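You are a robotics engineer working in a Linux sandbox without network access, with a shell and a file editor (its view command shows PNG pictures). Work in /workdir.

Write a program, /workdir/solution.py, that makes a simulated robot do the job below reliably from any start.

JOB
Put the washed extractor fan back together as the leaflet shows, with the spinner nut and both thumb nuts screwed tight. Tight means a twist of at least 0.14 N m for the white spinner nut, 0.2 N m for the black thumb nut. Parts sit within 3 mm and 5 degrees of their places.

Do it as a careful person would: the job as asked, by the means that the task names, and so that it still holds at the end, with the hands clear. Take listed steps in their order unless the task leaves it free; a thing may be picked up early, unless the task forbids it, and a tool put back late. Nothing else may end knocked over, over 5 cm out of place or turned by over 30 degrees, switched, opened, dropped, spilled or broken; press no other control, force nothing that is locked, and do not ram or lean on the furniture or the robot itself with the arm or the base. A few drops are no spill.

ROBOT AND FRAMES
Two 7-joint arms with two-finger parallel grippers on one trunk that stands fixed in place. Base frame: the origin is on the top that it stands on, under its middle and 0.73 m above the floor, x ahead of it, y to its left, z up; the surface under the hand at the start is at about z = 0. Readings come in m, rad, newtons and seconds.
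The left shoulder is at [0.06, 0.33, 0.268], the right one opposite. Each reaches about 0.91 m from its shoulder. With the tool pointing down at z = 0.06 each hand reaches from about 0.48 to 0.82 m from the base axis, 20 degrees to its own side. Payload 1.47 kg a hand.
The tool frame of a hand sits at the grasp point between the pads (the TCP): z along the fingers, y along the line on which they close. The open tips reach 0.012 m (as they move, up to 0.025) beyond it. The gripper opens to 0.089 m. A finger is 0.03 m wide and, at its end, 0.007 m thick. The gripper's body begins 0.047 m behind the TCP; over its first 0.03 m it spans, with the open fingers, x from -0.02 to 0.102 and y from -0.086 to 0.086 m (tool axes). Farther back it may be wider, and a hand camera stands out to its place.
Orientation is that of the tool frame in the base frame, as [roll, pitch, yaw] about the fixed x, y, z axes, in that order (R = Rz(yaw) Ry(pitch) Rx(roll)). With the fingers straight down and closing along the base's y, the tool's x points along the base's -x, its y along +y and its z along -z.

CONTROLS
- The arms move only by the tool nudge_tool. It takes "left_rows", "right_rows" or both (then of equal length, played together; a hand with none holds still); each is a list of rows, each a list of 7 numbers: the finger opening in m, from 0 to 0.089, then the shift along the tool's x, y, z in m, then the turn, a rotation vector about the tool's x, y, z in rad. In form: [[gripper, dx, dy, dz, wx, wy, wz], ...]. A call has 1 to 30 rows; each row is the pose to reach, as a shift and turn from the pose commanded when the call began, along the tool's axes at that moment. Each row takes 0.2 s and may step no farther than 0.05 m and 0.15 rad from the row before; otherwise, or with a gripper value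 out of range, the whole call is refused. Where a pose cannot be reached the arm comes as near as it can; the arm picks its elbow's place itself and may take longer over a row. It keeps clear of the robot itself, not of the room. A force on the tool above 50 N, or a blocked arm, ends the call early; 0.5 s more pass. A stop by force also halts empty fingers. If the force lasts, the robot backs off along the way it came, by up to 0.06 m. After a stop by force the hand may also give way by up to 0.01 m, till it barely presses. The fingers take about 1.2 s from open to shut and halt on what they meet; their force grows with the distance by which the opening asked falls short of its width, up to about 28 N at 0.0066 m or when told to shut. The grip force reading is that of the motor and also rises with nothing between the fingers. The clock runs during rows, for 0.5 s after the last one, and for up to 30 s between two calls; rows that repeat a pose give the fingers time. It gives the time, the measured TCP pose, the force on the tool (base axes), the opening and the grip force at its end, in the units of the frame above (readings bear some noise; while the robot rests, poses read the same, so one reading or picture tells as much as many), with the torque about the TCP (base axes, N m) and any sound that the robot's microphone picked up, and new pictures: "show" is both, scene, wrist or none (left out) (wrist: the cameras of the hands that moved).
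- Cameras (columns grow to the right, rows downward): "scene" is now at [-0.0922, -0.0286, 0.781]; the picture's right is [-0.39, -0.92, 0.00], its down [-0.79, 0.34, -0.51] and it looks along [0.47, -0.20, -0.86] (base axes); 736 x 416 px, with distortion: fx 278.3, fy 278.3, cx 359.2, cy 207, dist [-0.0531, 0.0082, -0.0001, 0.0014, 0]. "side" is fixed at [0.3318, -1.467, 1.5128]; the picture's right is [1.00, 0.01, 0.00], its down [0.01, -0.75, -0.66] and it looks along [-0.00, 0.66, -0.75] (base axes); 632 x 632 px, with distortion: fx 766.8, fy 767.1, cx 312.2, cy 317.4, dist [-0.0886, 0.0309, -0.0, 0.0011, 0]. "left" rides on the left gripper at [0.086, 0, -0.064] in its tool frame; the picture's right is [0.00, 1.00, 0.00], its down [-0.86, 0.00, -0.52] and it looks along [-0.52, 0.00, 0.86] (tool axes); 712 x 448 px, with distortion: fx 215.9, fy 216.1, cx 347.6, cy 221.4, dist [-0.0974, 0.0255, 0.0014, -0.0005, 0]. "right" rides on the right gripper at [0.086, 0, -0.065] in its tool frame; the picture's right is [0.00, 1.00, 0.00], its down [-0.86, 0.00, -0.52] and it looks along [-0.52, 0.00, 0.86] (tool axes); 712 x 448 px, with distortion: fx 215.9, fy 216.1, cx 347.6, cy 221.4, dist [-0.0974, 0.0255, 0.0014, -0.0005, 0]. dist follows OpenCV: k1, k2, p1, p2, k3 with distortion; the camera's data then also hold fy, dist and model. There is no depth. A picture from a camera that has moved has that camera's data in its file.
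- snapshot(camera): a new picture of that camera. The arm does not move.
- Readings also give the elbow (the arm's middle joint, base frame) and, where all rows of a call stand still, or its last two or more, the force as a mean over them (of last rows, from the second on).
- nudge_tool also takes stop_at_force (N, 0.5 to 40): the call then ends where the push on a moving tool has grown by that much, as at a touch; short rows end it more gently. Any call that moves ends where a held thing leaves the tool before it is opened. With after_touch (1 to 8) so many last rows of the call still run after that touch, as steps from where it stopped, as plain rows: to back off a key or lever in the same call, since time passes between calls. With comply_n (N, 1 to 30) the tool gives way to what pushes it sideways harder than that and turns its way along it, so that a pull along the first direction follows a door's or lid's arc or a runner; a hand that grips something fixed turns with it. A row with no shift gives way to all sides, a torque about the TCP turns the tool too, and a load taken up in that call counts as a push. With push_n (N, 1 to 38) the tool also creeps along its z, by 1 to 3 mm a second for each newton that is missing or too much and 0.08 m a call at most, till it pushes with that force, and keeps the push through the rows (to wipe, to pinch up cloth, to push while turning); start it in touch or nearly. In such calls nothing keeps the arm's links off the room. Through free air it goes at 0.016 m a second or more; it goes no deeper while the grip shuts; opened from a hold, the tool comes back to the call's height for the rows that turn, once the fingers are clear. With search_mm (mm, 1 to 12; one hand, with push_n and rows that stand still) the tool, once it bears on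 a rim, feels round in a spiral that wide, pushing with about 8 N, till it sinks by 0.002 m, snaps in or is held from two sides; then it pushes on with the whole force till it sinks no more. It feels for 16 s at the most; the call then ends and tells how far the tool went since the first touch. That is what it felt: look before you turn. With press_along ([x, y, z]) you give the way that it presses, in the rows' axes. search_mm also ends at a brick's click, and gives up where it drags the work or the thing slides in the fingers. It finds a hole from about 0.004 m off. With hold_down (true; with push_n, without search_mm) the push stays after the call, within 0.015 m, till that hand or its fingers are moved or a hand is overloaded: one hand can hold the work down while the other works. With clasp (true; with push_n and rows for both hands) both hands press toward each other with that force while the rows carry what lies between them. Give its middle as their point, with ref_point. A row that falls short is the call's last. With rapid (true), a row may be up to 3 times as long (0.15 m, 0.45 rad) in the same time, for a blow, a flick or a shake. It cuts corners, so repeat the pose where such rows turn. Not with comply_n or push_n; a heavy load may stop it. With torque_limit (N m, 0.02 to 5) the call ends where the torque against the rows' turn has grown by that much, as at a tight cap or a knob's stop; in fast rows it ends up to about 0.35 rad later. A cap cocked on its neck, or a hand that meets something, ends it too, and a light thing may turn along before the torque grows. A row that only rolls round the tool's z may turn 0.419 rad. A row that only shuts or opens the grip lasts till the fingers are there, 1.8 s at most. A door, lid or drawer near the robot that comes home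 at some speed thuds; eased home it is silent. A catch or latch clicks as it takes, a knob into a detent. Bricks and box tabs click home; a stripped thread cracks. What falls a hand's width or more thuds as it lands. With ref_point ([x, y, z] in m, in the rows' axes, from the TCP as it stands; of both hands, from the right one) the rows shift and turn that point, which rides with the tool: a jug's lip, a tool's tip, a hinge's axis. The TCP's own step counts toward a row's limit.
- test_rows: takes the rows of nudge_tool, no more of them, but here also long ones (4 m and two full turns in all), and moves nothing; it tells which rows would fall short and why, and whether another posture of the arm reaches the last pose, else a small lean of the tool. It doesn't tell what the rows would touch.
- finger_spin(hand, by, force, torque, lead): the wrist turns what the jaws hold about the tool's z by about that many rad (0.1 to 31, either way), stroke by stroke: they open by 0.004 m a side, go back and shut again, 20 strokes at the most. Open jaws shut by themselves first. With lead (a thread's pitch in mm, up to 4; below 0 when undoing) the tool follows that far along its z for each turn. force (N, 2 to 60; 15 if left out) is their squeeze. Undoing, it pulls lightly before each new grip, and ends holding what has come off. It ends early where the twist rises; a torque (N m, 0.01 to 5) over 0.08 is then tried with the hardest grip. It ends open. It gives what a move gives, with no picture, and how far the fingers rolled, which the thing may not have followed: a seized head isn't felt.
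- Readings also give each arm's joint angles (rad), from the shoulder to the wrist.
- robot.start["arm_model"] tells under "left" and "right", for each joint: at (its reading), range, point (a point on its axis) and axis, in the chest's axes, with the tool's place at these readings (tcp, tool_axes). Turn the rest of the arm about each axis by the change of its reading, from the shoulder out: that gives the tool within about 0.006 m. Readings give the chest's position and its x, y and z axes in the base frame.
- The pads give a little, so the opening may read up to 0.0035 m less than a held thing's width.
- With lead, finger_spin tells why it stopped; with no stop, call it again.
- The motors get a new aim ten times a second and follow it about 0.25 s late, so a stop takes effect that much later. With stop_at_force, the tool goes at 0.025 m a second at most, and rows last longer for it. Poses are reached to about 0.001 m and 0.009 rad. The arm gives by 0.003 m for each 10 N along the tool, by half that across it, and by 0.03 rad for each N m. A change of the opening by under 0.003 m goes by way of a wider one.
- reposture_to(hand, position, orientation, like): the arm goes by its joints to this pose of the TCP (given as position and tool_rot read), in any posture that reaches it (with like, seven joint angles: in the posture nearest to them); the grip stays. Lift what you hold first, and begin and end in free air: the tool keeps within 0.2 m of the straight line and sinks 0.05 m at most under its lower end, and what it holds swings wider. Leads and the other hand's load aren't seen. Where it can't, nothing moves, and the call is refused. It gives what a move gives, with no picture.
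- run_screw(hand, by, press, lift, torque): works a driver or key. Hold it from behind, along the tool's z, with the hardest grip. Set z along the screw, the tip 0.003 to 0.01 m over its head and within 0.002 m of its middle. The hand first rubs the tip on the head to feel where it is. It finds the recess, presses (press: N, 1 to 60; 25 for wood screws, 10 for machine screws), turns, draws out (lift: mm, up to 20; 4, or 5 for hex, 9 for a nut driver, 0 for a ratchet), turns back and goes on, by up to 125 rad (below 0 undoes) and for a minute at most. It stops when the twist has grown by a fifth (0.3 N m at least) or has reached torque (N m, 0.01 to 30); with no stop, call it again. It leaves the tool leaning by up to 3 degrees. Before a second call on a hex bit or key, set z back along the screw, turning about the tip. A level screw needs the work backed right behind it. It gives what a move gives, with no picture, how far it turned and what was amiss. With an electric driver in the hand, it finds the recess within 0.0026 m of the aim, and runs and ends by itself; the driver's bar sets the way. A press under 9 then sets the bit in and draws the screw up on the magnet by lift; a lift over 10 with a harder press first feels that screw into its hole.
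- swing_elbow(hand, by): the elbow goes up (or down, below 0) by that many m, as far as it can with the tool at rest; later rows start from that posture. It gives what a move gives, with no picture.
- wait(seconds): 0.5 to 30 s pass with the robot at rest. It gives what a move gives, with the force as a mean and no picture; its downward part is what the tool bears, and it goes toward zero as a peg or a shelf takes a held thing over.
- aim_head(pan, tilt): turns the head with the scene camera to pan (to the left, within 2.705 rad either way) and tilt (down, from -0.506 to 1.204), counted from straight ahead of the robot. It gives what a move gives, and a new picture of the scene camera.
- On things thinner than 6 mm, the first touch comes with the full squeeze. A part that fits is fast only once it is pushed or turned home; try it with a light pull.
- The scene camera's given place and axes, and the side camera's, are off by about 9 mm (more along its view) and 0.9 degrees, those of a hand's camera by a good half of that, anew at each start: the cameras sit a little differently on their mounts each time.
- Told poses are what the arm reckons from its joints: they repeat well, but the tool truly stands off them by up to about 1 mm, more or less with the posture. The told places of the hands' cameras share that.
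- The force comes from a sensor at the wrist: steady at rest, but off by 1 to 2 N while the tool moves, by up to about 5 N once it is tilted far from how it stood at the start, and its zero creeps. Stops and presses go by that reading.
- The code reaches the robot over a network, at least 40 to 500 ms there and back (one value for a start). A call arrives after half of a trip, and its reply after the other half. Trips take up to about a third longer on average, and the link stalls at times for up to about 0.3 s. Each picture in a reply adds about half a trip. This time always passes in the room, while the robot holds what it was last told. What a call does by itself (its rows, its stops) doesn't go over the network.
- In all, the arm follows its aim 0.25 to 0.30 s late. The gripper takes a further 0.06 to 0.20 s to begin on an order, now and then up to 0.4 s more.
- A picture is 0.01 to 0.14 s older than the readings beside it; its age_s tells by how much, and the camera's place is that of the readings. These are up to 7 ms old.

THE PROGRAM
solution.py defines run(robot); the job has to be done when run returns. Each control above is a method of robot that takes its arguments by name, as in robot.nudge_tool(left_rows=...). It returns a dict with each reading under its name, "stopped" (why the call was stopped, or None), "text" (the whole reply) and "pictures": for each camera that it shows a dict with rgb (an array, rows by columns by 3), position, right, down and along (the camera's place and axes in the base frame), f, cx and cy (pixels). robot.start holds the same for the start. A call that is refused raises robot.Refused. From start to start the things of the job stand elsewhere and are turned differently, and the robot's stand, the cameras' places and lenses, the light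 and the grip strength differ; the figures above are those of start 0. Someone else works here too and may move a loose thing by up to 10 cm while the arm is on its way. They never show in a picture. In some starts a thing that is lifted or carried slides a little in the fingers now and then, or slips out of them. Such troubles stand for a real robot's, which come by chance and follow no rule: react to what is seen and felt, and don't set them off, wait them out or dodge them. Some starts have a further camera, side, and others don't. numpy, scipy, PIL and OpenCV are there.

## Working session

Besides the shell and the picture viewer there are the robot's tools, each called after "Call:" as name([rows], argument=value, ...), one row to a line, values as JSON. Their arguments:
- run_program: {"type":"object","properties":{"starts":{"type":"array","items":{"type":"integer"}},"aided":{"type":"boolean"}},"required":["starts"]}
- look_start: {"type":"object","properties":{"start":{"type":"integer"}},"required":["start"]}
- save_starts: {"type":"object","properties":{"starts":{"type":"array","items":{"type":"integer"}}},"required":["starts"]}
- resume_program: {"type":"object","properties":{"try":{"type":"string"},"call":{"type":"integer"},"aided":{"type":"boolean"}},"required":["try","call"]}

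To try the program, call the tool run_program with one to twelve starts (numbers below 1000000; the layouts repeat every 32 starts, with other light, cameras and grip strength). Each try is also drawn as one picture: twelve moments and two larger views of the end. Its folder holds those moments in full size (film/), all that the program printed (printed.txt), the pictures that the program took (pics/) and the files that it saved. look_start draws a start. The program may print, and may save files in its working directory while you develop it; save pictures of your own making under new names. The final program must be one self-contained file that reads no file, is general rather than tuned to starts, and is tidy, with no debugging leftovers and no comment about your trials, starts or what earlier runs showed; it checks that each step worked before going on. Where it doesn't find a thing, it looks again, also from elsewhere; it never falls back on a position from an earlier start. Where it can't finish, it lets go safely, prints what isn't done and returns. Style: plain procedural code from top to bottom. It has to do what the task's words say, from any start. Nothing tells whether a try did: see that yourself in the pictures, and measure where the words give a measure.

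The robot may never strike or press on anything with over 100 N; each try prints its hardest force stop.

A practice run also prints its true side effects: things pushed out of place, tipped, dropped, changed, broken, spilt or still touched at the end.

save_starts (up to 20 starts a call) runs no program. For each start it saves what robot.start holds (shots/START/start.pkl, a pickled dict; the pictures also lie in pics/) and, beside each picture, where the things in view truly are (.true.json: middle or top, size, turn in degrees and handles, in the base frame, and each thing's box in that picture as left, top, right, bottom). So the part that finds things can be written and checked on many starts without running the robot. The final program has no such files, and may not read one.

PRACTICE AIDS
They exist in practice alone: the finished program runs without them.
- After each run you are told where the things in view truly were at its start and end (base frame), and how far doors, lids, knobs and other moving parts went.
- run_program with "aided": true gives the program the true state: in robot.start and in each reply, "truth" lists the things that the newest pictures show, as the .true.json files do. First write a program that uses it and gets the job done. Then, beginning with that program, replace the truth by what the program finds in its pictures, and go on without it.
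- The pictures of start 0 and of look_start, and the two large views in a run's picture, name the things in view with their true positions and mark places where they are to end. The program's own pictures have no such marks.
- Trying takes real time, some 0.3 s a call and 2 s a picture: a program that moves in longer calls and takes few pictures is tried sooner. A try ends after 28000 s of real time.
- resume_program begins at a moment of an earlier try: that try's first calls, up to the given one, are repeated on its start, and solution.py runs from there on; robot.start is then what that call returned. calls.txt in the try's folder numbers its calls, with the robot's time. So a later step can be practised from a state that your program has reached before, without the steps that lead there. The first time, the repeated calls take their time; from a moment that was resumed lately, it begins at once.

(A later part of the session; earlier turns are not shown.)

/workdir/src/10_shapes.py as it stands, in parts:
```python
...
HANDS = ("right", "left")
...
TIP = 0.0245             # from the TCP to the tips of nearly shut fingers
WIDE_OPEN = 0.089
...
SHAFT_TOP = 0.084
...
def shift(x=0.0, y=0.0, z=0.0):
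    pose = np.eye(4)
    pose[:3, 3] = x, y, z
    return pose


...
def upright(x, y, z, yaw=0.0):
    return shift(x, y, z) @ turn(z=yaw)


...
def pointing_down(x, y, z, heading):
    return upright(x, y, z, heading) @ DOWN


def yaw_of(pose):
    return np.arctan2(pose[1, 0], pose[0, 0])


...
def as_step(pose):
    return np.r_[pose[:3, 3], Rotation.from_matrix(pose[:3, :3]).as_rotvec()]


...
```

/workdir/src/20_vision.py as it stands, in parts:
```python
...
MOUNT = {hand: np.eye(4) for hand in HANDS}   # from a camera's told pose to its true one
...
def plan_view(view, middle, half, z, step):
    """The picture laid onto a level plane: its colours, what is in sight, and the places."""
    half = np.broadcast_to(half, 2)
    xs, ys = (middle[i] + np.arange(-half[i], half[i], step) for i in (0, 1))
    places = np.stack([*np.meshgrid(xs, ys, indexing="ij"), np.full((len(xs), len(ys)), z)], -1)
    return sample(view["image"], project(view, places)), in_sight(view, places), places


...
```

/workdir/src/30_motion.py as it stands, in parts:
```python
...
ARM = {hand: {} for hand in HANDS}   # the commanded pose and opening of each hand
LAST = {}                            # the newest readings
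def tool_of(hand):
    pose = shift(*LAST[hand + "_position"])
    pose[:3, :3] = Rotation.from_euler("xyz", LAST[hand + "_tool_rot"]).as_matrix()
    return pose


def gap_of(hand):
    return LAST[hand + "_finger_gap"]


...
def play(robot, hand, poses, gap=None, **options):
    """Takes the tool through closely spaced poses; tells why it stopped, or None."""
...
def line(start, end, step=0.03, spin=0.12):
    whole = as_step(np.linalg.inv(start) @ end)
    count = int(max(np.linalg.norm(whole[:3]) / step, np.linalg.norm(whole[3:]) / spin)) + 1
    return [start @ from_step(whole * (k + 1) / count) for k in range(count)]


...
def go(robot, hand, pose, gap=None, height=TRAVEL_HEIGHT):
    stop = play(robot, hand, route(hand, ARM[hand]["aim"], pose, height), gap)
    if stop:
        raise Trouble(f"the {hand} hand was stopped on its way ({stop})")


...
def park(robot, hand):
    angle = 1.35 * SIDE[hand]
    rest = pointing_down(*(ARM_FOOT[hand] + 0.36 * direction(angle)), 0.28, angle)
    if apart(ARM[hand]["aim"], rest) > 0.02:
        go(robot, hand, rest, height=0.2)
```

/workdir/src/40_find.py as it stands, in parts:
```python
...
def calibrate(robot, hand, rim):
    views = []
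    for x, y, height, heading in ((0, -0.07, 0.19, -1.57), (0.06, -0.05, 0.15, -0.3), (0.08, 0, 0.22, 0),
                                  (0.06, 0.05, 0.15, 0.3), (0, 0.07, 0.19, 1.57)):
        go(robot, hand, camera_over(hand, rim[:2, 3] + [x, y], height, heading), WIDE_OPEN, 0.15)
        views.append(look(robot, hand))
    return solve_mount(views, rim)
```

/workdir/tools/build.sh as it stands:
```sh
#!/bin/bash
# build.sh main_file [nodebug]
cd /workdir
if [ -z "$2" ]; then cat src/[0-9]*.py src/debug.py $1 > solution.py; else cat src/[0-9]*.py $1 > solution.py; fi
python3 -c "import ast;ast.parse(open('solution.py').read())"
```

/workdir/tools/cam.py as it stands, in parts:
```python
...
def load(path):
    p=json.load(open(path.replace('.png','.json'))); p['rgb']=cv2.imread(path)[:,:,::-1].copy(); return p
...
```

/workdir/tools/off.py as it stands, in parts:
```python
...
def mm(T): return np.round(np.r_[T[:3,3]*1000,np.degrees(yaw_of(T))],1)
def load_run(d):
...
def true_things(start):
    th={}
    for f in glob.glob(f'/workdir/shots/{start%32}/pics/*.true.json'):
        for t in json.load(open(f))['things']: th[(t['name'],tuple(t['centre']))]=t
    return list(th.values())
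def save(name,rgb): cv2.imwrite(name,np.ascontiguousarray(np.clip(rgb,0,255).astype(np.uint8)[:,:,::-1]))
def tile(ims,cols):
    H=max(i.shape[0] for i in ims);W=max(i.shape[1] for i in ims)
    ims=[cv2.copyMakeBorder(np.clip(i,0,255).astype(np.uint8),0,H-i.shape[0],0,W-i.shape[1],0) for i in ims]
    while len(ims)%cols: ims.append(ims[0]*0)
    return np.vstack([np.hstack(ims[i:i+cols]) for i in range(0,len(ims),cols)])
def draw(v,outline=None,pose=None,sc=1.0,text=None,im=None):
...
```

View /workdir/start0/pics/000_scene.png

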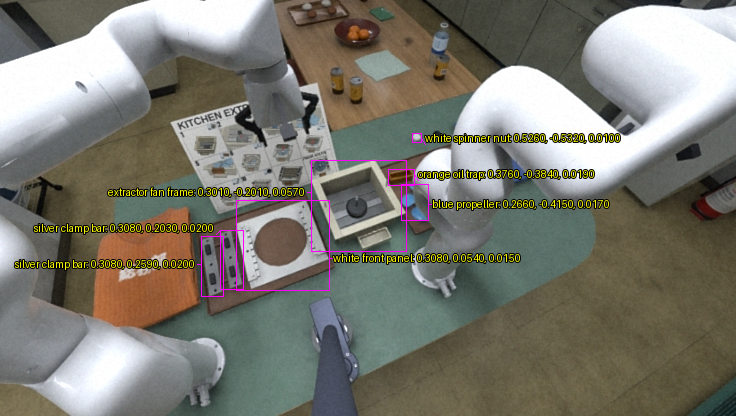

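View /workdir/start0/pics/000_side.png

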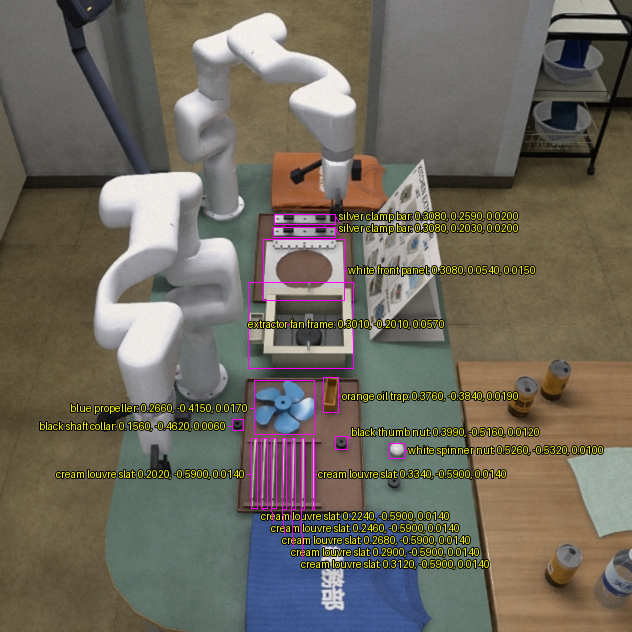

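```bash
cd /workdir && cat runs/007_start0/log.txt runs/007_start19/log.txt; cat runs/007_start0/calls.txt | head -20; python3 - <<'E'
exec(open('tools/off.py').read())
for t in true_things(0): print(t)
V=load_run('007_start0')
for i,v in enumerate(V): print(i,v['hand'],v['tag'],mm(v['tool']),v['gap'])
E
```

```text
[4 v-1] right [-1.033, -0.419, -0.265, 2.285, -0.113, 1.264, 0.103]
[12 v-1] left [-0.775, -0.454, -0.48, 2.276, -0.216, 1.285, 0.202]
[27 v5] spot [ 320.2 -200.4    0.     0.1]
[40 v10] rim [ 322.6 -201.9    0.    -0.1] [-2.6 -5.4  0.3 -8.1 -0.5  5.8]
[87 v25] rim [ 323.1 -201.2    0.    -0.3] [  1.1   2.1 -13.9  -2.3   5.6   3.7]
[97 v28] [{'name': 'extractor fan frame', 'centre': [0.301, -0.201, 0.057], 'size': [0.216, 0.259, 0.114], 'yaw': -90.0, 'tilt': 0, 'foot_top_z': [0.0, 0.114]}] [0.459, -0.588, 0.072, 2.93, 0.054, 0.801, 0.482]
[9 v-1] right [-0.391, -0.597, -0.766, 2.264, -0.41, 1.349, 0.377]
[17 v-1] left [-0.833, -0.447, -0.433, 2.279, -0.192, 1.276, 0.178]
[36 v5] spot [327.   97.8   0.    0.8]
[51 v10] rim [329.1 101.    0.    0.2] [-2.8 -2.8  4.2 -6.6 -4.4  8.2]
[110 v25] rim [328.3  99.5   0.   -0. ] [ 1.8 -1.   3.5 -0.8  4.2  0.9]
[121 v28] [{'name': 'extractor fan frame', 'centre': [0.307, 0.1, 0.057], 'size': [0.216, 0.259, 0.114], 'yaw': -90.0, 'tilt': 0, 'foot_top_z': [0.0, 0.114]}] [-0.246, -0.51, -0.457, 2.847, -0.305, 0.784, -0.431]
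1 3.5 s nudge_tool
2 8.1 s nudge_tool
3 11.8 s nudge_tool
4 15.8 s nudge_tool
5 15.8 s snapshot
6 17.8 s nudge_tool
7 17.9 s snapshot
8 20.5 s nudge_tool
9 20.5 s snapshot
10 22.4 s nudge_tool
11 22.4 s snapshot
12 25.1 s nudge_tool
13 25.1 s snapshot
14 26.7 s nudge_tool
15 26.8 s snapshot
16 31.3 s nudge_tool
17 31.3 s snapshot
18 34.0 s nudge_tool
19 34.0 s snapshot
20 35.2 s nudge_tool
{'name': 'extractor fan frame', 'centre': [0.301, -0.201, 0.057], 'size': [0.216, 0.259, 0.114], 'yaw': -90.0, 'tilt': 0, 'foot_top_z': [0.0, 0.114], 'box': [131, -22, 324, 190]}
{'name': 'black shaft collar', 'centre': [0.156, -0.462, 0.006], 'size': [0.024, 0.024, 0.012], 'yaw': -16.0, 'tilt': 0, 'foot_top_z': [0.0, 0.012], 'box': [-17, -72, 48, -21]}
{'name': 'blue propeller', 'centre': [0.266, -0.415, 0.017], 'size': [0.148, 0.143, 0.026], 'yaw': -90.0, 'tilt': 0, 'foot_top_z': [0.004, 0.03], 'box': [50, 10, 170, 128]}
{'name': 'orange oil trap', 'centre': [0.376, -0.384, 0.019], 'size': [0.08, 0.028, 0.03], 'yaw': 82.0, 'tilt': 0, 'foot_top_z': [0.004, 0.034], 'box': [138, 136, 186, 162]}
{'name': 'white front panel', 'centre': [0.308, 0.054, 0.015], 'size': [0.228, 0.22, 0.022], 'yaw': -90.0, 'tilt': 0, 'foot_top_z': [0.004, 0.027], 'box': [341, 22, 499, 169]}
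{'name': 'cream louvre slat', 'centre': [0.202, -0.59, 0.014], 'size': [0.176, 0.004, 0.019], 'yaw': -90.0, 'tilt': 0, 'foot_top_z': [0.004, 0.023], 'box': [-280, -67, 34, 20]}
{'name': 'cream louvre slat', 'centre': [0.224, -0.59, 0.014], 'size': [0.176, 0.004, 0.019], 'yaw': -90.0, 'tilt': 0, 'foot_top_z': [0.004, 0.023], 'box': [-203, -16, 51, 44]}
{'name': 'cream louvre slat', 'centre': [0.246, -0.59, 0.014], 'size': [0.176, 0.004, 0.019], 'yaw': -90.0, 'tilt': 0, 'foot_top_z': [0.004, 0.023], 'box': [-147, 24, 66, 65]}
{'name': 'cream louvre slat', 'centre': [0.268, -0.59, 0.014], 'size': [0.176, 0.004, 0.019], 'yaw': -90.0, 'tilt': 0, 'foot_top_z': [0.004, 0.023], 'box': [-103, 55, 78, 83]}
{'name': 'cream louvre slat', 'centre': [0.29, -0.59, 0.014], 'size': [0.176, 0.004, 0.019], 'yaw': -90.0, 'tilt': 0, 'foot_top_z': [0.004, 0.023], 'box': [-69, 81, 88, 99]}
{'name': 'cream louvre slat', 'centre': [0.312, -0.59, 0.014], 'size': [0.176, 0.004, 0.019], 'yaw': -90.0, 'tilt': 0, 'foot_top_z': [0.004, 0.023], 'box': [-43, 101, 97, 114]}
{'name': 'cream louvre slat', 'centre': [0.334, -0.59, 0.014], 'size': [0.176, 0.004, 0.019], 'yaw': -90.0, 'tilt': 0, 'foot_top_z': [0.004, 0.023], 'box': [-20, 119, 105, 128]}
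{'name': 'silver clamp bar', 'centre': [0.308, 0.259, 0.02], 'size': [0.034, 0.18, 0.016], 'yaw': -90.0, 'tilt': 0, 'foot_top_z': [0.012, 0.028], 'box': [493, 42, 564, 162]}
{'name': 'silver clamp bar', 'centre': [0.308, 0.203, 0.02], 'size': [0.034, 0.18, 0.016], 'yaw': -90.0, 'tilt': 0, 'foot_top_z': [0.012, 0.028], 'box': [466, 41, 530, 161]}
{'name': 'white spinner nut', 'centre': [0.526, -0.532, 0.01], 'size': [0.032, 0.032, 0.02], 'yaw': -6.0, 'tilt': 0, 'foot_top_z': [0.0, 0.02], 'box': [129, 209, 148, 224]}
{'name': 'black thumb nut', 'centre': [0.399, -0.516, 0.012], 'size': [0.027, 0.027, 0.015], 'yaw': 44.0, 'tilt': 0, 'foot_top_z': [0.004, 0.019], 'box': [102, 154, 122, 169]}
0 right survey [ -47.6 -642.3  270.   161.2] 0.0889
1 right survey [ 179.8 -637.5  270.3 -158.6] 0.0889
2 right survey [ 349.  -488.9  270.2 -118.9] 0.0889
3 right survey [ 382.6 -264.7  269.8  -78.6] 0.0889
4 right survey [266.8 -72.1 269.8 -38.3] 0.0889
5 right survey [ 83.5  -0.8 270.2  -4. ] 0.0889
6 right cal [ 320.1 -184.1  190.1  -89.9] 0.0889
7 right cal [ 297.9 -224.6  149.5  -17.1] 0.0889
8 right cal [ 313.6 -200.6  220.4    0. ] 0.0889
9 right cal [ 297.3 -175.3  149.7   17.1] 0.0889
10 right cal [ 320.4 -216.7  190.1   89.8] 0.0889
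11 right black shaft collar [ 117.  -542.1   75.8   60.4] 0.0502
12 right blue propeller [ 269.1 -500.3  150.1   92.3] 0.0502
13 right orange oil trap [ 291.  -369.4  150.3   -9.9] 0.0502
14 right white spinner nut [ 447.5 -497.6   75.6  -23.3] 0.0502
15 right black thumb nut [ 323.2 -474.7   74.9  -28.7] 0.0502
16 right slats [ 268.3 -554.2   99.6  -89.8] 0.0141
17 left survey [290.  566.4 269.5 135.8] 0.0889
18 left survey [387.7 363.7 270.2  95.6] 0.0889
19 left survey [331.8 143.8 269.7  55.4] 0.0889
20 left survey [180.1  22.3 270.5  21.3] 0.0889
21 left cal [ 322.5 -185.9  190.6  -90. ] 0.0889
22 left cal [ 299.5 -226.5  150.7  -17.2] 0.0889
23 left cal [ 316.6 -201.8  220.    -0.2] 0.0889
24 left cal [ 299.8 -178.3  149.6   17.2] 0.0889
25 left cal [ 322.  -218.5  189.3   90.1] 0.0889
26 left white front panel [281.5  53.9 109.8   0.1] 0.0502
27 left silver clamp bar [282.2 259.  109.8   0.1] 0.0502
28 left silver clamp bar [282.  202.8 110.1   0.1] 0.0502
```

```bash
cd /workdir && python3 - <<'E'
exec(open('tools/off.py').read())
V=load_run('007_start0')
save('v/a.png',tile([draw(V[i],text=f"{i} {V[i]['tag']}") for i in (8,7,11,12,15,16,26,27)],2))
E
```

```text
(no output)
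```

View /workdir/v/a.png

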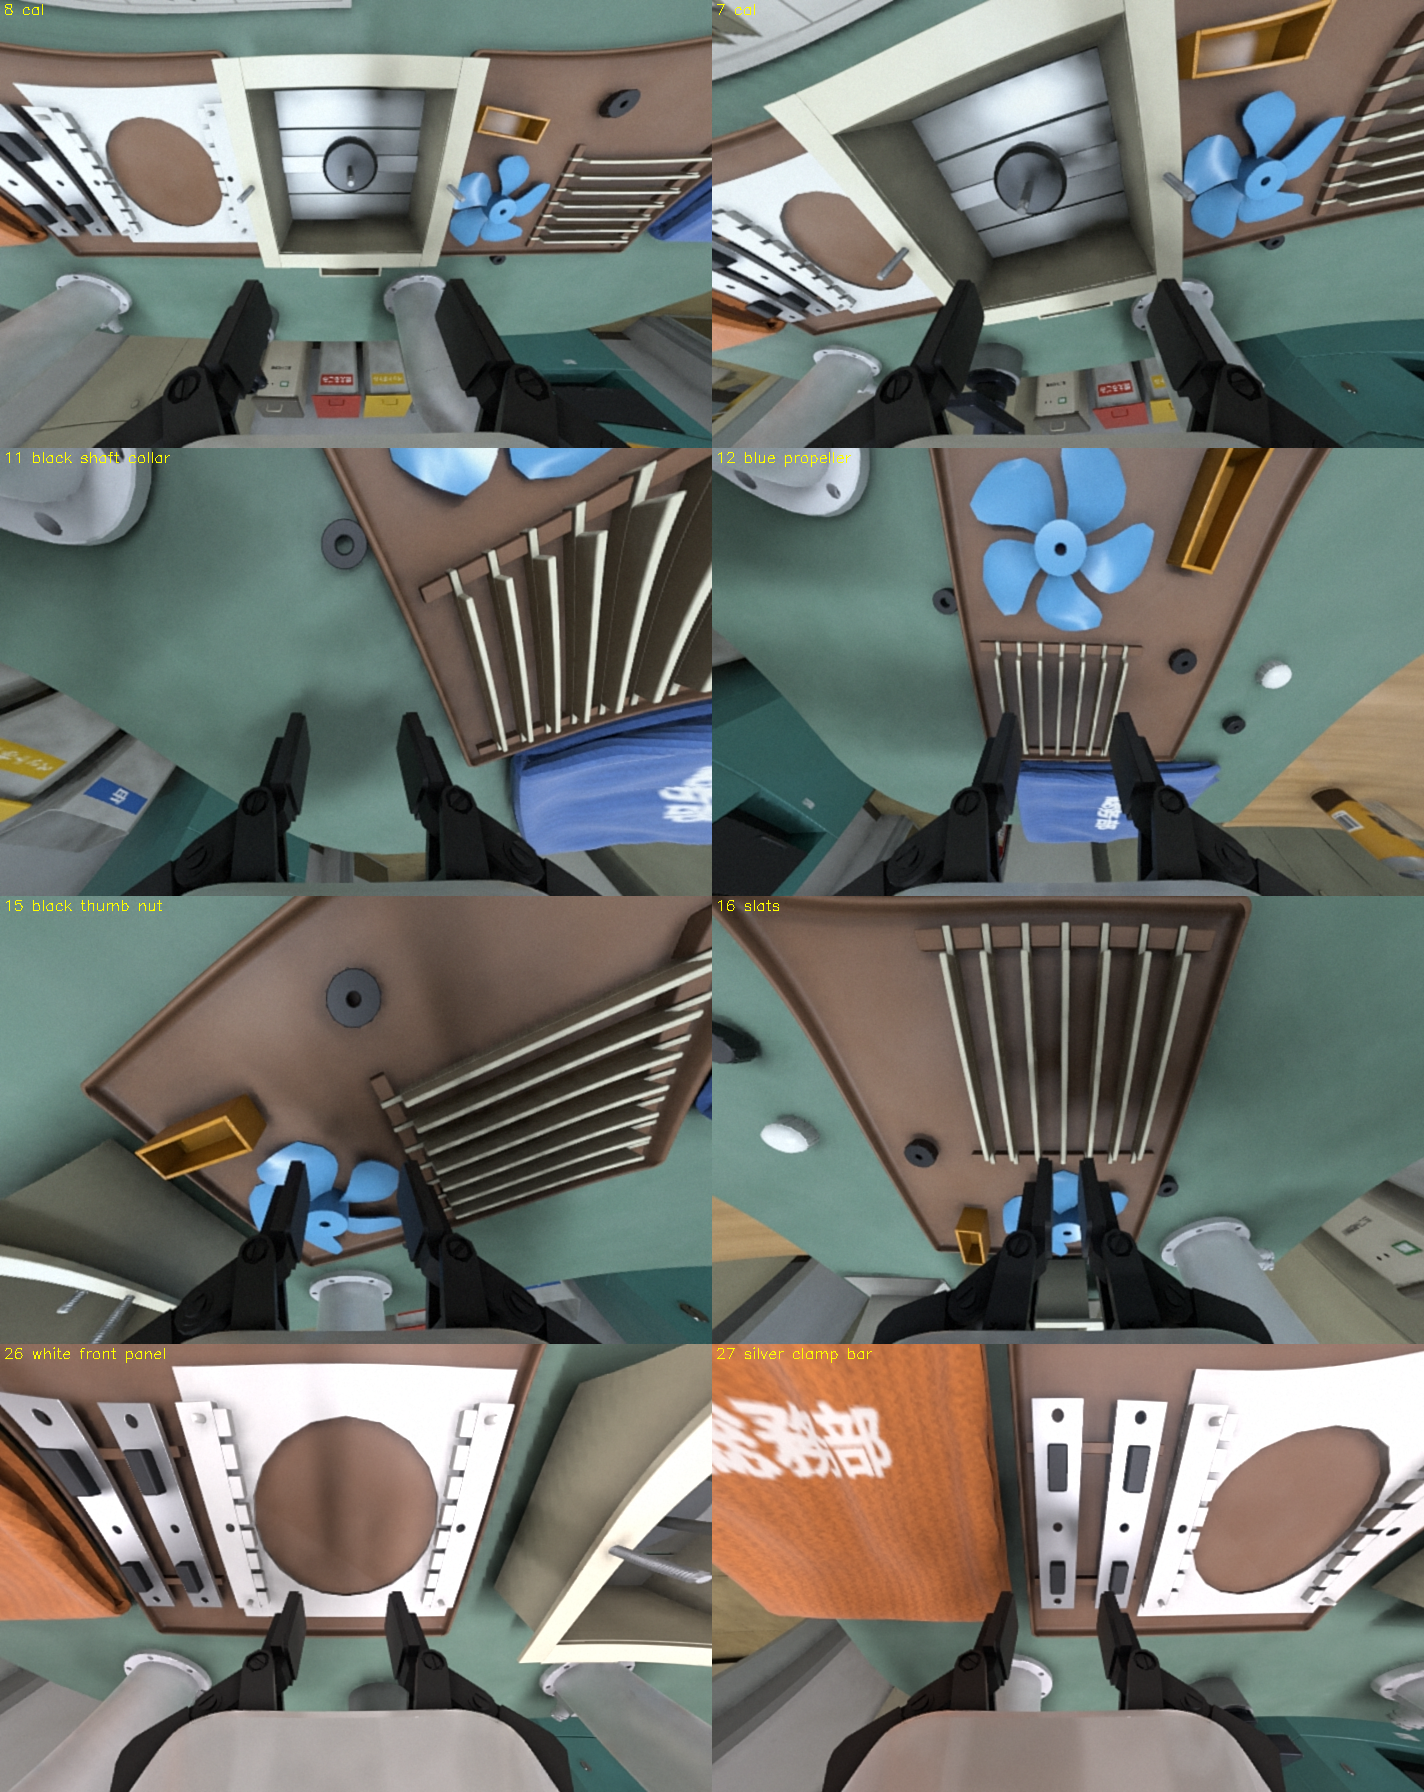

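```bash
cd /workdir && python3 - <<'E'
exec(open('tools/off.py').read())
for s in range(32):
    T=true_things(s); out=[]
    for k in ('frame','collar','spinner','thumb','oil','propeller'):
        for t in T:
            if k in t['name']:
                c=t['centre']; r=np.hypot(c[0]-.06,c[1]+.33)
                out.append(f"{k[:4]} {c[0]*1000:.0f},{c[1]*1000:.0f} r{r*1000:.0f}"+(f" y{t['yaw']:.0f}" if k in('oil','frame') else '')+(f" T{t['tilt']}" if t['tilt'] else ''))
    print(s,' | '.join(out))
E
```

```text
0 fram 301,-201 r273 y-90 | coll 156,-462 r163 | spin 526,-532 r508 | thum 399,-516 r387 | oil 376,-384 r321 y82 | prop 266,-415 r223
1 fram 357,50 r482 y-90 | coll 191,-243 r157 | spin 182,-45 r310 | thum 563,-320 r503 | oil 440,-394 r385 y16 | prop 316,-165 r305
2 fram 307,-200 r279 y-90 | coll 363,-389 r309 | spin 129,-532 r213 | thum 385,-442 r344 | oil 390,-637 r451 y178 | prop 266,-415 r223
3 fram 307,-200 r279 y-90 | coll 403,-370 r345 | spin 403,-425 r356 | thum 498,-537 r484 | oil 404,-585 r428 y-111 | prop 266,-415 r223
4 fram 307,-200 r279 y-90 | coll 368,-400 r316 | spin 511,-614 r533 | thum 461,-547 r456 | oil 389,-626 r443 y-143 | prop 266,-415 r223
5 fram 307,-200 r279 y-90 | coll 132,-458 r147 | spin 390,-422 r343 | thum 510,-595 r522 | oil 405,-625 r454 y-90 | prop 266,-415 r223
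6 fram 307,-200 r279 y-90 | coll 386,-480 r359 | spin 133,-523 r206 | thum 118,-224 r121 | oil 526,-562 r521 y101 | prop 266,-415 r223
7 fram 357,-200 r324 y-90 | coll 453,-571 r461 | spin 442,-438 r397 | thum 564,-509 r535 | oil 541,-645 r575 y-154 | prop 316,-415 r270
8 fram 357,50 r482 y-90 | coll 417,-400 r364 | spin 180,-237 r152 | thum 463,-334 r403 | oil 562,-367 r503 y-91 | prop 316,-165 r305
9 fram 307,-200 r279 y-90 | coll 376,-365 r318 | spin 489,-527 r472 | thum 513,-663 r562 | oil 384,-622 r436 y-94 | prop 266,-415 r223
10 fram 307,-200 r279 y-90 | coll 516,-592 r526 | spin 516,-513 r491 | thum 376,-497 r357 | oil 405,-625 r454 y-90 | prop 266,-415 r223
11 fram 307,-200 r279 y-90 | coll 473,-677 r539 | spin 138,-501 r188 | thum 511,-592 r522 | oil 132,-598 r278 y67 | prop 266,-415 r223
12 fram 307,-200 r279 y-90 | coll 114,-248 r98 | spin 407,-614 r448 | thum 367,-492 r347 | oil 65,-527 r197 y75 | prop 266,-415 r223
13 fram 307,-200 r279 y-90 | coll 385,-461 r350 | spin 478,-530 r463 | thum 506,-602 r522 | oil 394,-625 r446 y-33 | prop 266,-415 r223
14 fram 307,-200 r279 y-90 | coll 403,-370 r345 | spin 134,-396 r99 | thum 151,-492 r186 | oil 405,-625 r454 y-90 | prop 266,-415 r223
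15 fram 307,-200 r279 y-90 | coll 375,-558 r389 | spin 403,-425 r356 | thum 133,-633 r312 | oil 525,-624 r550 y105 | prop 266,-415 r223
16 fram 357,-200 r324 y-90 | coll 557,-496 r524 | spin 431,-360 r372 | thum 550,-585 r552 | oil 465,-636 r508 y-67 | prop 315,-416 r269
17 fram 307,-200 r279 y-90 | coll 144,-224 r135 | spin 518,-532 r501 | thum 406,-653 r473 | oil 130,-601 r280 y89 | prop 266,-415 r223
18 fram 307,-200 r279 y-90 | coll 367,-353 r308 | spin 403,-425 r356 | thum 69,-508 r178 | oil 404,-542 r404 y80 | prop 266,-415 r223
19 fram 307,100 r496 y-90 | coll 398,-49 r440 | spin 520,-334 r460 | thum 84,-222 r111 | oil 391,-284 r334 y131 | prop 266,-115 r298
20 fram 307,0 r412 y-90 | coll 488,-416 r437 | spin 145,-147 r202 | thum 503,-355 r444 | oil 405,-425 r358 y-90 | prop 281,-206 r253
21 fram 307,-200 r279 y-90 | coll 372,-350 r313 | spin 402,-427 r355 | thum 471,-571 r476 | oil 403,-627 r454 y-90 | prop 264,-416 r221
22 fram 357,50 r482 y-90 | coll 453,-120 r446 | spin 433,-180 r402 | thum 474,-352 r415 | oil 555,-351 r495 y19 | prop 316,-165 r305
23 fram 357,50 r482 y-90 | coll 425,-97 r433 | spin 139,-134 r211 | thum 551,-251 r497 | oil 455,-375 r398 y-90 | prop 316,-165 r305
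24 fram 307,-200 r279 y-90 | coll 375,-358 r316 | spin 403,-425 r356 | thum 510,-499 r481 | oil 404,-606 r441 y81 | prop 266,-415 r223
25 fram 357,-200 r324 y-90 | coll 453,-370 r395 | spin 453,-425 r404 | thum 567,-585 r568 | oil 428,-509 r409 y71 | prop 316,-415 r270
26 fram 307,-200 r279 y-90 | coll 109,-192 r146 | spin 6,-495 r174 | thum 370,-512 r359 | oil 507,-635 r541 y-131 | prop 266,-415 r223
27 fram 357,-200 r324 y-90 | coll 422,-490 r396 | spin 453,-425 r404 | thum 103,-534 r208 | oil 451,-578 r463 y-160 | prop 316,-415 r270
28 fram 357,-200 r324 y-90 | coll 415,-641 r472 | spin 453,-425 r404 | thum 567,-565 r559 | oil 462,-554 r460 y-76 | prop 316,-415 r270
29 fram 307,-200 r279 y-90 | coll 365,-371 r308 | spin 130,-465 r152 | thum 403,-590 r430 | oil 509,-651 r552 y-78 | prop 266,-415 r223
30 fram 307,-200 r279 y-90 | coll 388,-559 r400 | spin 146,-455 r152 | thum 526,-620 r549 | oil 405,-625 r454 y-90 | prop 266,-415 r223
31 fram 307,0 r412 y-90 | coll 118,-1 r334 | spin 508,-315 r448 | thum 479,-418 r428 | oil 377,-419 r329 y92 | prop 253,-205 r230
```

```bash
cd /workdir && cat > src/debug.py <<'E'


import pickle as _pk, time as _tm, copy as _cp
np.set_printoptions(suppress=True, linewidth=200)
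_views = []
_look = look
def look(robot, hand):
    v = _look(robot, hand)
    _views.append({**{k: x for k, x in v.items() if k != 'image'}, 'mount': MOUNT[hand].copy(), 't': LAST['time_s'], 'tag': _tag[0], 'call': _count[0]})
    _pk.dump(_views, open('views.pkl', 'wb'))
    return v
_tag = ['']
_count = [0]
_truth = {}
_log = open('log.txt', 'w')
def dbg(*a):
    print(f"[{LAST.get('time_s', 0):.0f} c{_count[0]} v{len(_views) - 1}]", *a, file=_log, flush=True)
def mm(T):
    return np.round(np.r_[T[:3, 3] * 1000, np.degrees(yaw_of(T))], 1)
def mm6(T):
    s = as_step(T)
    return np.round(np.r_[s[:3] * 1000, np.degrees(s[3:])], 1)
def truth(name):
    return [t for t in _truth.get('now', []) if name in t['name']]
def status(hand):
    return (f"{mm(tool_of(hand))} F{np.round(LAST[hand + '_ft_force'], 1)} M{np.round(LAST[hand + '_moment'], 2)} "
            f"gap {gap_of(hand) * 1000:.1f} grip {LAST[hand + '_grip_force']} stop {LAST.get('stopped')}")
class _Proxy:
    def __init__(self, robot):
        self._r = robot; self.start = robot.start; self.Refused = robot.Refused
        self._calls = open('calls_full.txt', 'w')
        _truth['now'] = robot.start.get('truth', [])
    def __getattr__(self, name):
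        def call(**kw):
            try:
                out = getattr(self._r, name)(**kw)
            except self.Refused as e:
                print(_count[0], name, 'REFUSED', e, kw, file=self._calls, flush=True); raise
            _count[0] += 1
            if out.get('truth'): _truth['now'] = out['truth']
            short = {k: (f'{len(v)} rows, last {np.round(v[-1], 4)}' if k.endswith('_rows') else v) for k, v in kw.items()}
            print('##', _count[0], name, short, '\n', out.get('text', '') if name != 'snapshot' else '', file=self._calls, flush=True)
            return out
        return call
def checkpoint(name, **more):
    _pk.dump({'MOUNT': MOUNT, 'ARM': ARM, 'JOB': globals().get('JOB', {}), 'count': _count[0], 'LAST': {k: v for k, v in LAST.items() if k != 'pictures'}, **more}, open(f'ck_{name}.pkl', 'wb'))
    dbg('checkpoint', name)
def restore(robot, path):
    import glob
    s = _pk.load(open(glob.glob('/workdir/runs/' + path + '.pkl')[0], 'rb'))
    MOUNT.update(s['MOUNT']); ARM.update(s['ARM']); globals().setdefault('JOB', {}).update(s['JOB']); _count[0] = s['count']
    LAST.update(s['LAST']); LAST.update(robot.start)
    return s
E
cat > src/dev1.py <<'E'

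JOB = {}

def at(name, k=0):
    t = [t for t in JOB['truth'] if name in t['name']][k]
    return upright(t['centre'][0], t['centre'][1], t['foot_top_z'][0], np.radians(t['yaw'] + 90))

def pick(robot, hand, tool, gap):
    go(robot, hand, shift(z=0.035) @ tool, gap)
    look(robot, hand)
    stop = play(robot, hand, line(ARM[hand]['aim'], tool, 0.01), stop_at_force=5)
    dbg('down', stop, status(hand))
    play(robot, hand, [ARM[hand]['aim']], 0.0)
    dbg('shut', status(hand))
    look(robot, hand)
    play(robot, hand, line(ARM[hand]['aim'], shift(z=0.04) @ ARM[hand]['aim'], 0.015))
    dbg('up', status(hand))

def run(robot):
    robot = _Proxy(robot)
    LAST.update(robot.start)
    JOB['truth'] = robot.start['truth']
    for t in JOB['truth']: dbg(t)
    for hand in HANDS:
        ARM[hand].update(aim=tool_of(hand), gap=WIDE_OPEN)
    for hand in HANDS:
        park(robot, hand)
    rim = shift(x=0.0215) @ at('frame')
    JOB['rim'] = rim = calibrate(robot, 'right', rim); dbg('rim', mm(rim), np.round(as_step(MOUNT['right']) * 1000, 1))
    checkpoint('cal')
    h = 'right'
    c = upright(0.403, -0.370, 0.004)
    pick(robot, h, pointing_down(*c[:2, 3], c[2, 3] + 0.003 + TIP, 0), 0.04)
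    go(robot, h, pointing_down(*rim[:2, 3], SHAFT_TOP + 0.003 + TIP + 0.012, 0))
    look(robot, h); dbg('over', status(h))
    checkpoint('over_shaft')
    stop = play(robot, h, line(ARM[h]['aim'], shift(z=-0.07) @ ARM[h]['aim'], 0.005), stop_at_force=4)
    dbg('lower', status(h)); look(robot, h)
    checkpoint('touch')
    stop = play(robot, h, [ARM[h]['aim']] * 3, push_n=8, search_mm=4)
    dbg('search', status(h), LAST['text']); look(robot, h)
    checkpoint('searched')
E
tools/build.sh src/dev1.py
```

```text
(no output)
```

Call:
run_program(starts=[3], aided=true)

```text
start 3: the program ran to its end; ended at 59 s after 25 calls; force stops 0; side effects: xf frame is still touched; picture: runs/008_start3/film.png
truly, at the start (base frame, m): extractor fan frame middle [0.307, -0.2, 0.057], turned -90.0 degrees; black shaft collar middle [0.403, -0.37, 0.01], turned -90.0 degrees; blue propeller middle [0.266, -0.415, 0.017], turned -90.0 degrees; orange oil trap middle [0.404, -0.585, 0.019], turned -111.0 degrees; white front panel middle [0.308, 0.054, 0.015], turned -90.0 degrees; cream louvre slat middle [0.202, -0.59, 0.014], turned -90.0 degrees; cream louvre slat middle [0.224, -0.59, 0.014], turned -90.0 degrees; cream louvre slat middle [0.246, -0.59, 0.014], turned -90.0 degrees; cream louvre slat middle [0.268, -0.59, 0.014], turned -90.0 degrees; cream louvre slat middle [0.29, -0.59, 0.014], turned -90.0 degrees; cream louvre slat middle [0.312, -0.59, 0.014], turned -90.0 degrees; cream louvre slat middle [0.334, -0.59, 0.014], turned -90.0 degrees; silver clamp bar middle [0.308, 0.259, 0.02], turned -90.0 degrees; silver clamp bar middle [0.308, 0.203, 0.02], turned -90.0 degrees; white spinner nut middle [0.403, -0.425, 0.014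], turned -90.0 degrees; black thumb nut middle [0.498, -0.537, 0.008], turned 79.0 degrees
truly, at the end (base frame, m): extractor fan frame middle [0.308, -0.2, 0.057], turned -90.0 degrees; black shaft collar middle [0.403, -0.37, 0.01], turned -90.0 degrees; blue propeller middle [0.266, -0.415, 0.017], turned -90.0 degrees; orange oil trap middle [0.404, -0.585, 0.019], turned -111.0 degrees; white front panel middle [0.308, 0.054, 0.015], turned -90.0 degrees; cream louvre slat middle [0.202, -0.59, 0.014], turned -90.0 degrees; cream louvre slat middle [0.224, -0.59, 0.014], turned -90.0 degrees; cream louvre slat middle [0.246, -0.59, 0.014], turned -90.0 degrees; cream louvre slat middle [0.268, -0.59, 0.014], turned -90.0 degrees; cream louvre slat middle [0.29, -0.59, 0.014], turned -90.0 degrees; cream louvre slat middle [0.312, -0.59, 0.014], turned -90.0 degrees; cream louvre slat middle [0.334, -0.59, 0.014], turned -90.0 degrees; silver clamp bar middle [0.308, 0.259, 0.02], turned -90.0 degrees; silver clamp bar middle [0.308, 0.203, 0.02], turned -90.0 degrees; white spinner nut middle [0.403, -0.425, 0.014], turned -90.0 degrees; black thumb nut middle [0.498, -0.537, 0.008], turned 79.0 degrees
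```

```bash
cd /workdir && grep -v "{'name" runs/008_start3/log.txt; grep -n "^##" runs/008_start3/calls_full.txt | tail -14 | cut -c1-220; python3 - <<'E'
exec(open('tools/off.py').read())
V=load_run('008_start3')
save('v/a.png',tile([draw(V[i],text=f"{i}") for i in range(5,len(V))],2))
E
```

```text
[25 c13 v4] rim [ 329.6 -199.2    0.    -0.4] [-0.5  1.7  2.4 -3.4 -9.6  4.4]
[25 c13 v4] checkpoint cal
[33 c16 v5] down stopped in row 4 (right hand): the force on the tool changed by as much as was asked; the commanded pose now lies on the row's line, as far along as the tool got [ 403.8 -370.3   43.2    0. ] F[ 0.  -0.6  0.2] M[0.05 0.02 0.02] gap 39.2 grip 0.0 stop stopped in row 4 (right hand): the force on the tool changed by as much as was asked; the commanded pose now lies on the row's line, as far along as the tool got
[34 c17 v5] shut [ 403.8 -370.2   43.3    0. ] F[ 0.2 -0.2 -0.1] M[0.04 0.05 0.01] gap 0.0 grip 21.0 stop None
[36 c19 v6] up [ 403.  -370.    83.2    0. ] F[0. 0. 0.] M[0.01 0.   0.  ] gap 0.0 grip 20.3 stop None
[39 c21 v7] over [ 329.3 -198.4  123.    -0.1] F[ 0.  -0.1 -0.1] M[0.02 0.02 0.  ] gap 0.0 grip 20.2 stop None
[39 c21 v7] checkpoint over_shaft
[41 c22 v7] lower [ 329.5 -198.8  101.6   -0.1] F[0.4 0.  0.5] M[0.01 0.   0.  ] gap 0.0 grip 20.0 stop stopped in row 7 (right hand): the force on the tool changed by as much as was asked; the commanded pose now lies on the row's line, as far along as the tool got
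[41 c23 v8] checkpoint touch
[59 c24 v8] search [ 328.9 -196.7  101.5   -0.3] F[-1.  -3.5  7.9] M[-0.1   0.05 -0.01] gap 0.0 grip 20.5 stop None time_s: 58.8
left_position: [0.1386, 0.6811, 0.2794]
left_tool_rot: [3.142, 0.0, 1.351]
left_ft_force: [0.0, 0.0, 0.0]
left_mean force: [0.09, 0.05, -0.14]
left_moment: [0.01, 0.0, 0.01]
left_finger_gap: 0.0889
left_grip_force: 0.1
left_joint angles: [-0.784, -0.457, -0.473, 2.281, -0.211, 1.281, 0.197]
left_elbow: [-0.0191, 0.2852, 0.5509]
right_position: [0.3289, -0.1967, 0.1015]
right_tool_rot: [3.136, -0.002, -0.005]
right_ft_force: [-1.0, -3.5, 7.9]
right_mean force: [-1.19, -3.33, 7.99]
right_moment: [-0.1, 0.05, -0.01]
right_finger_gap: 0.0
right_grip_force: 20.5
right_joint angles: [-0.115, -0.435, 0.625, 2.794, 0.365, 0.744, 0.195]
right_elbow: [-0.021, -0.2901, 0.552]
right joints allow a turn about the tool's z of: [3.316, -4.363]
the right tool went since the first touch: [-0.0002, 0.0021, 0.0]
chest position: [-0.0001, -0.0, 0.268]
chest axes: [[1.0, 0.0, 0.0001], [0.0, 1.0, 0.0], [-0.0001, 0.0, 1.0]]
head pan, tilt: [-0.344, 1.042]
[59 c25 v9] checkpoint searched
163:## 12 nudge_tool {'right_rows': '10 rows, last [ 0.089   0.009   0.0453 -0.0402 -0.0015 -0.0001 -1.27  ]'} 
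185:## 13 snapshot {'camera': 'right'} 
187:## 14 nudge_tool {'right_rows': '17 rows, last [ 0.04   -0.154   0.0746  0.1235 -0.0003 -0.0009  1.5697]'} 
209:## 15 snapshot {'camera': 'right'} 
211:## 16 nudge_tool {'right_rows': '4 rows, last [ 0.04    0.0002  0.      0.035   0.0004  0.0005 -0.0005]', 'stop_at_force': 5} 
234:## 17 nudge_tool {'right_rows': '1 rows, last [ 0. -0. -0.  0. -0. -0.  0.]'} 
258:## 18 snapshot {'camera': 'right'} 
260:## 19 nudge_tool {'right_rows': '3 rows, last [ 0.      0.0001 -0.0001 -0.04   -0.     -0.      0.    ]'} 
282:## 20 nudge_tool {'right_rows': '11 rows, last [ 0.     -0.0739 -0.1711 -0.0399 -0.0036 -0.003   0.    ]'} 
304:## 21 snapshot {'camera': 'right'} 
306:## 22 nudge_tool {'right_rows': '15 rows, last [ 0.      0.     -0.0001  0.07   -0.      0.     -0.    ]', 'stop_at_force': 4} 
329:## 23 snapshot {'camera': 'right'} 
331:## 24 nudge_tool {'right_rows': '3 rows, last [ 0.  0.  0.  0.  0.  0. -0.]', 'push_n': 8, 'search_mm': 4} 
356:## 25 snapshot {'camera': 'right'} 
```

View /workdir/v/a.png

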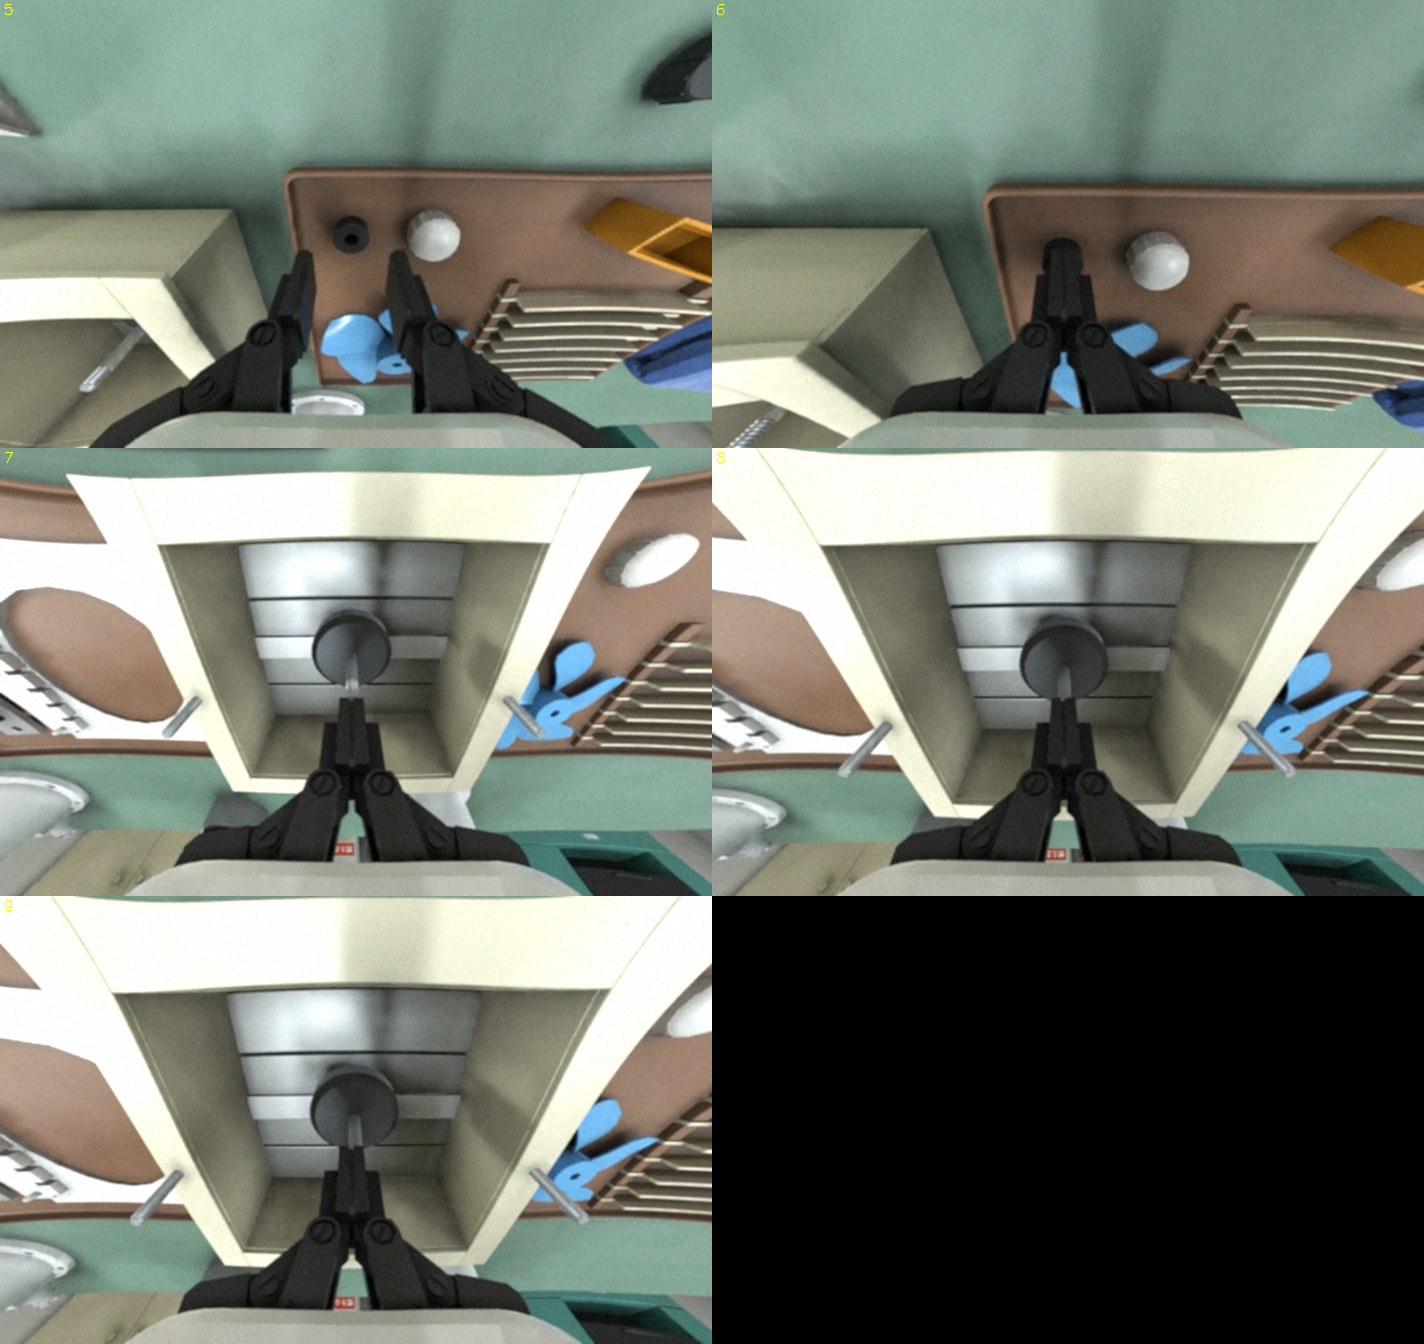

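```bash
cd /workdir && python3 - <<'E'
exec(open('tools/off.py').read())
V=load_run('008_start3')
ims=[]
for z in (0.010,0.014,0.018,0.022):
  for i in (2,0,5,6):
    c,s,p=plan_view(V[i],(0.403,-0.37),0.06,z,0.0004)
    c=np.clip(c,0,255).astype(np.uint8)[::-1,::-1].copy()
    for d in range(0,300,25): c[d,::4]=(255,255,0); c[::4,d]=(255,255,0)
    cv2.putText(c,f"v{i} z{z}",(3,14),0,0.5,(255,0,0),1); ims.append(c)
save('v/a.png',tile(ims,4))
E
```

```text
(no output)
```

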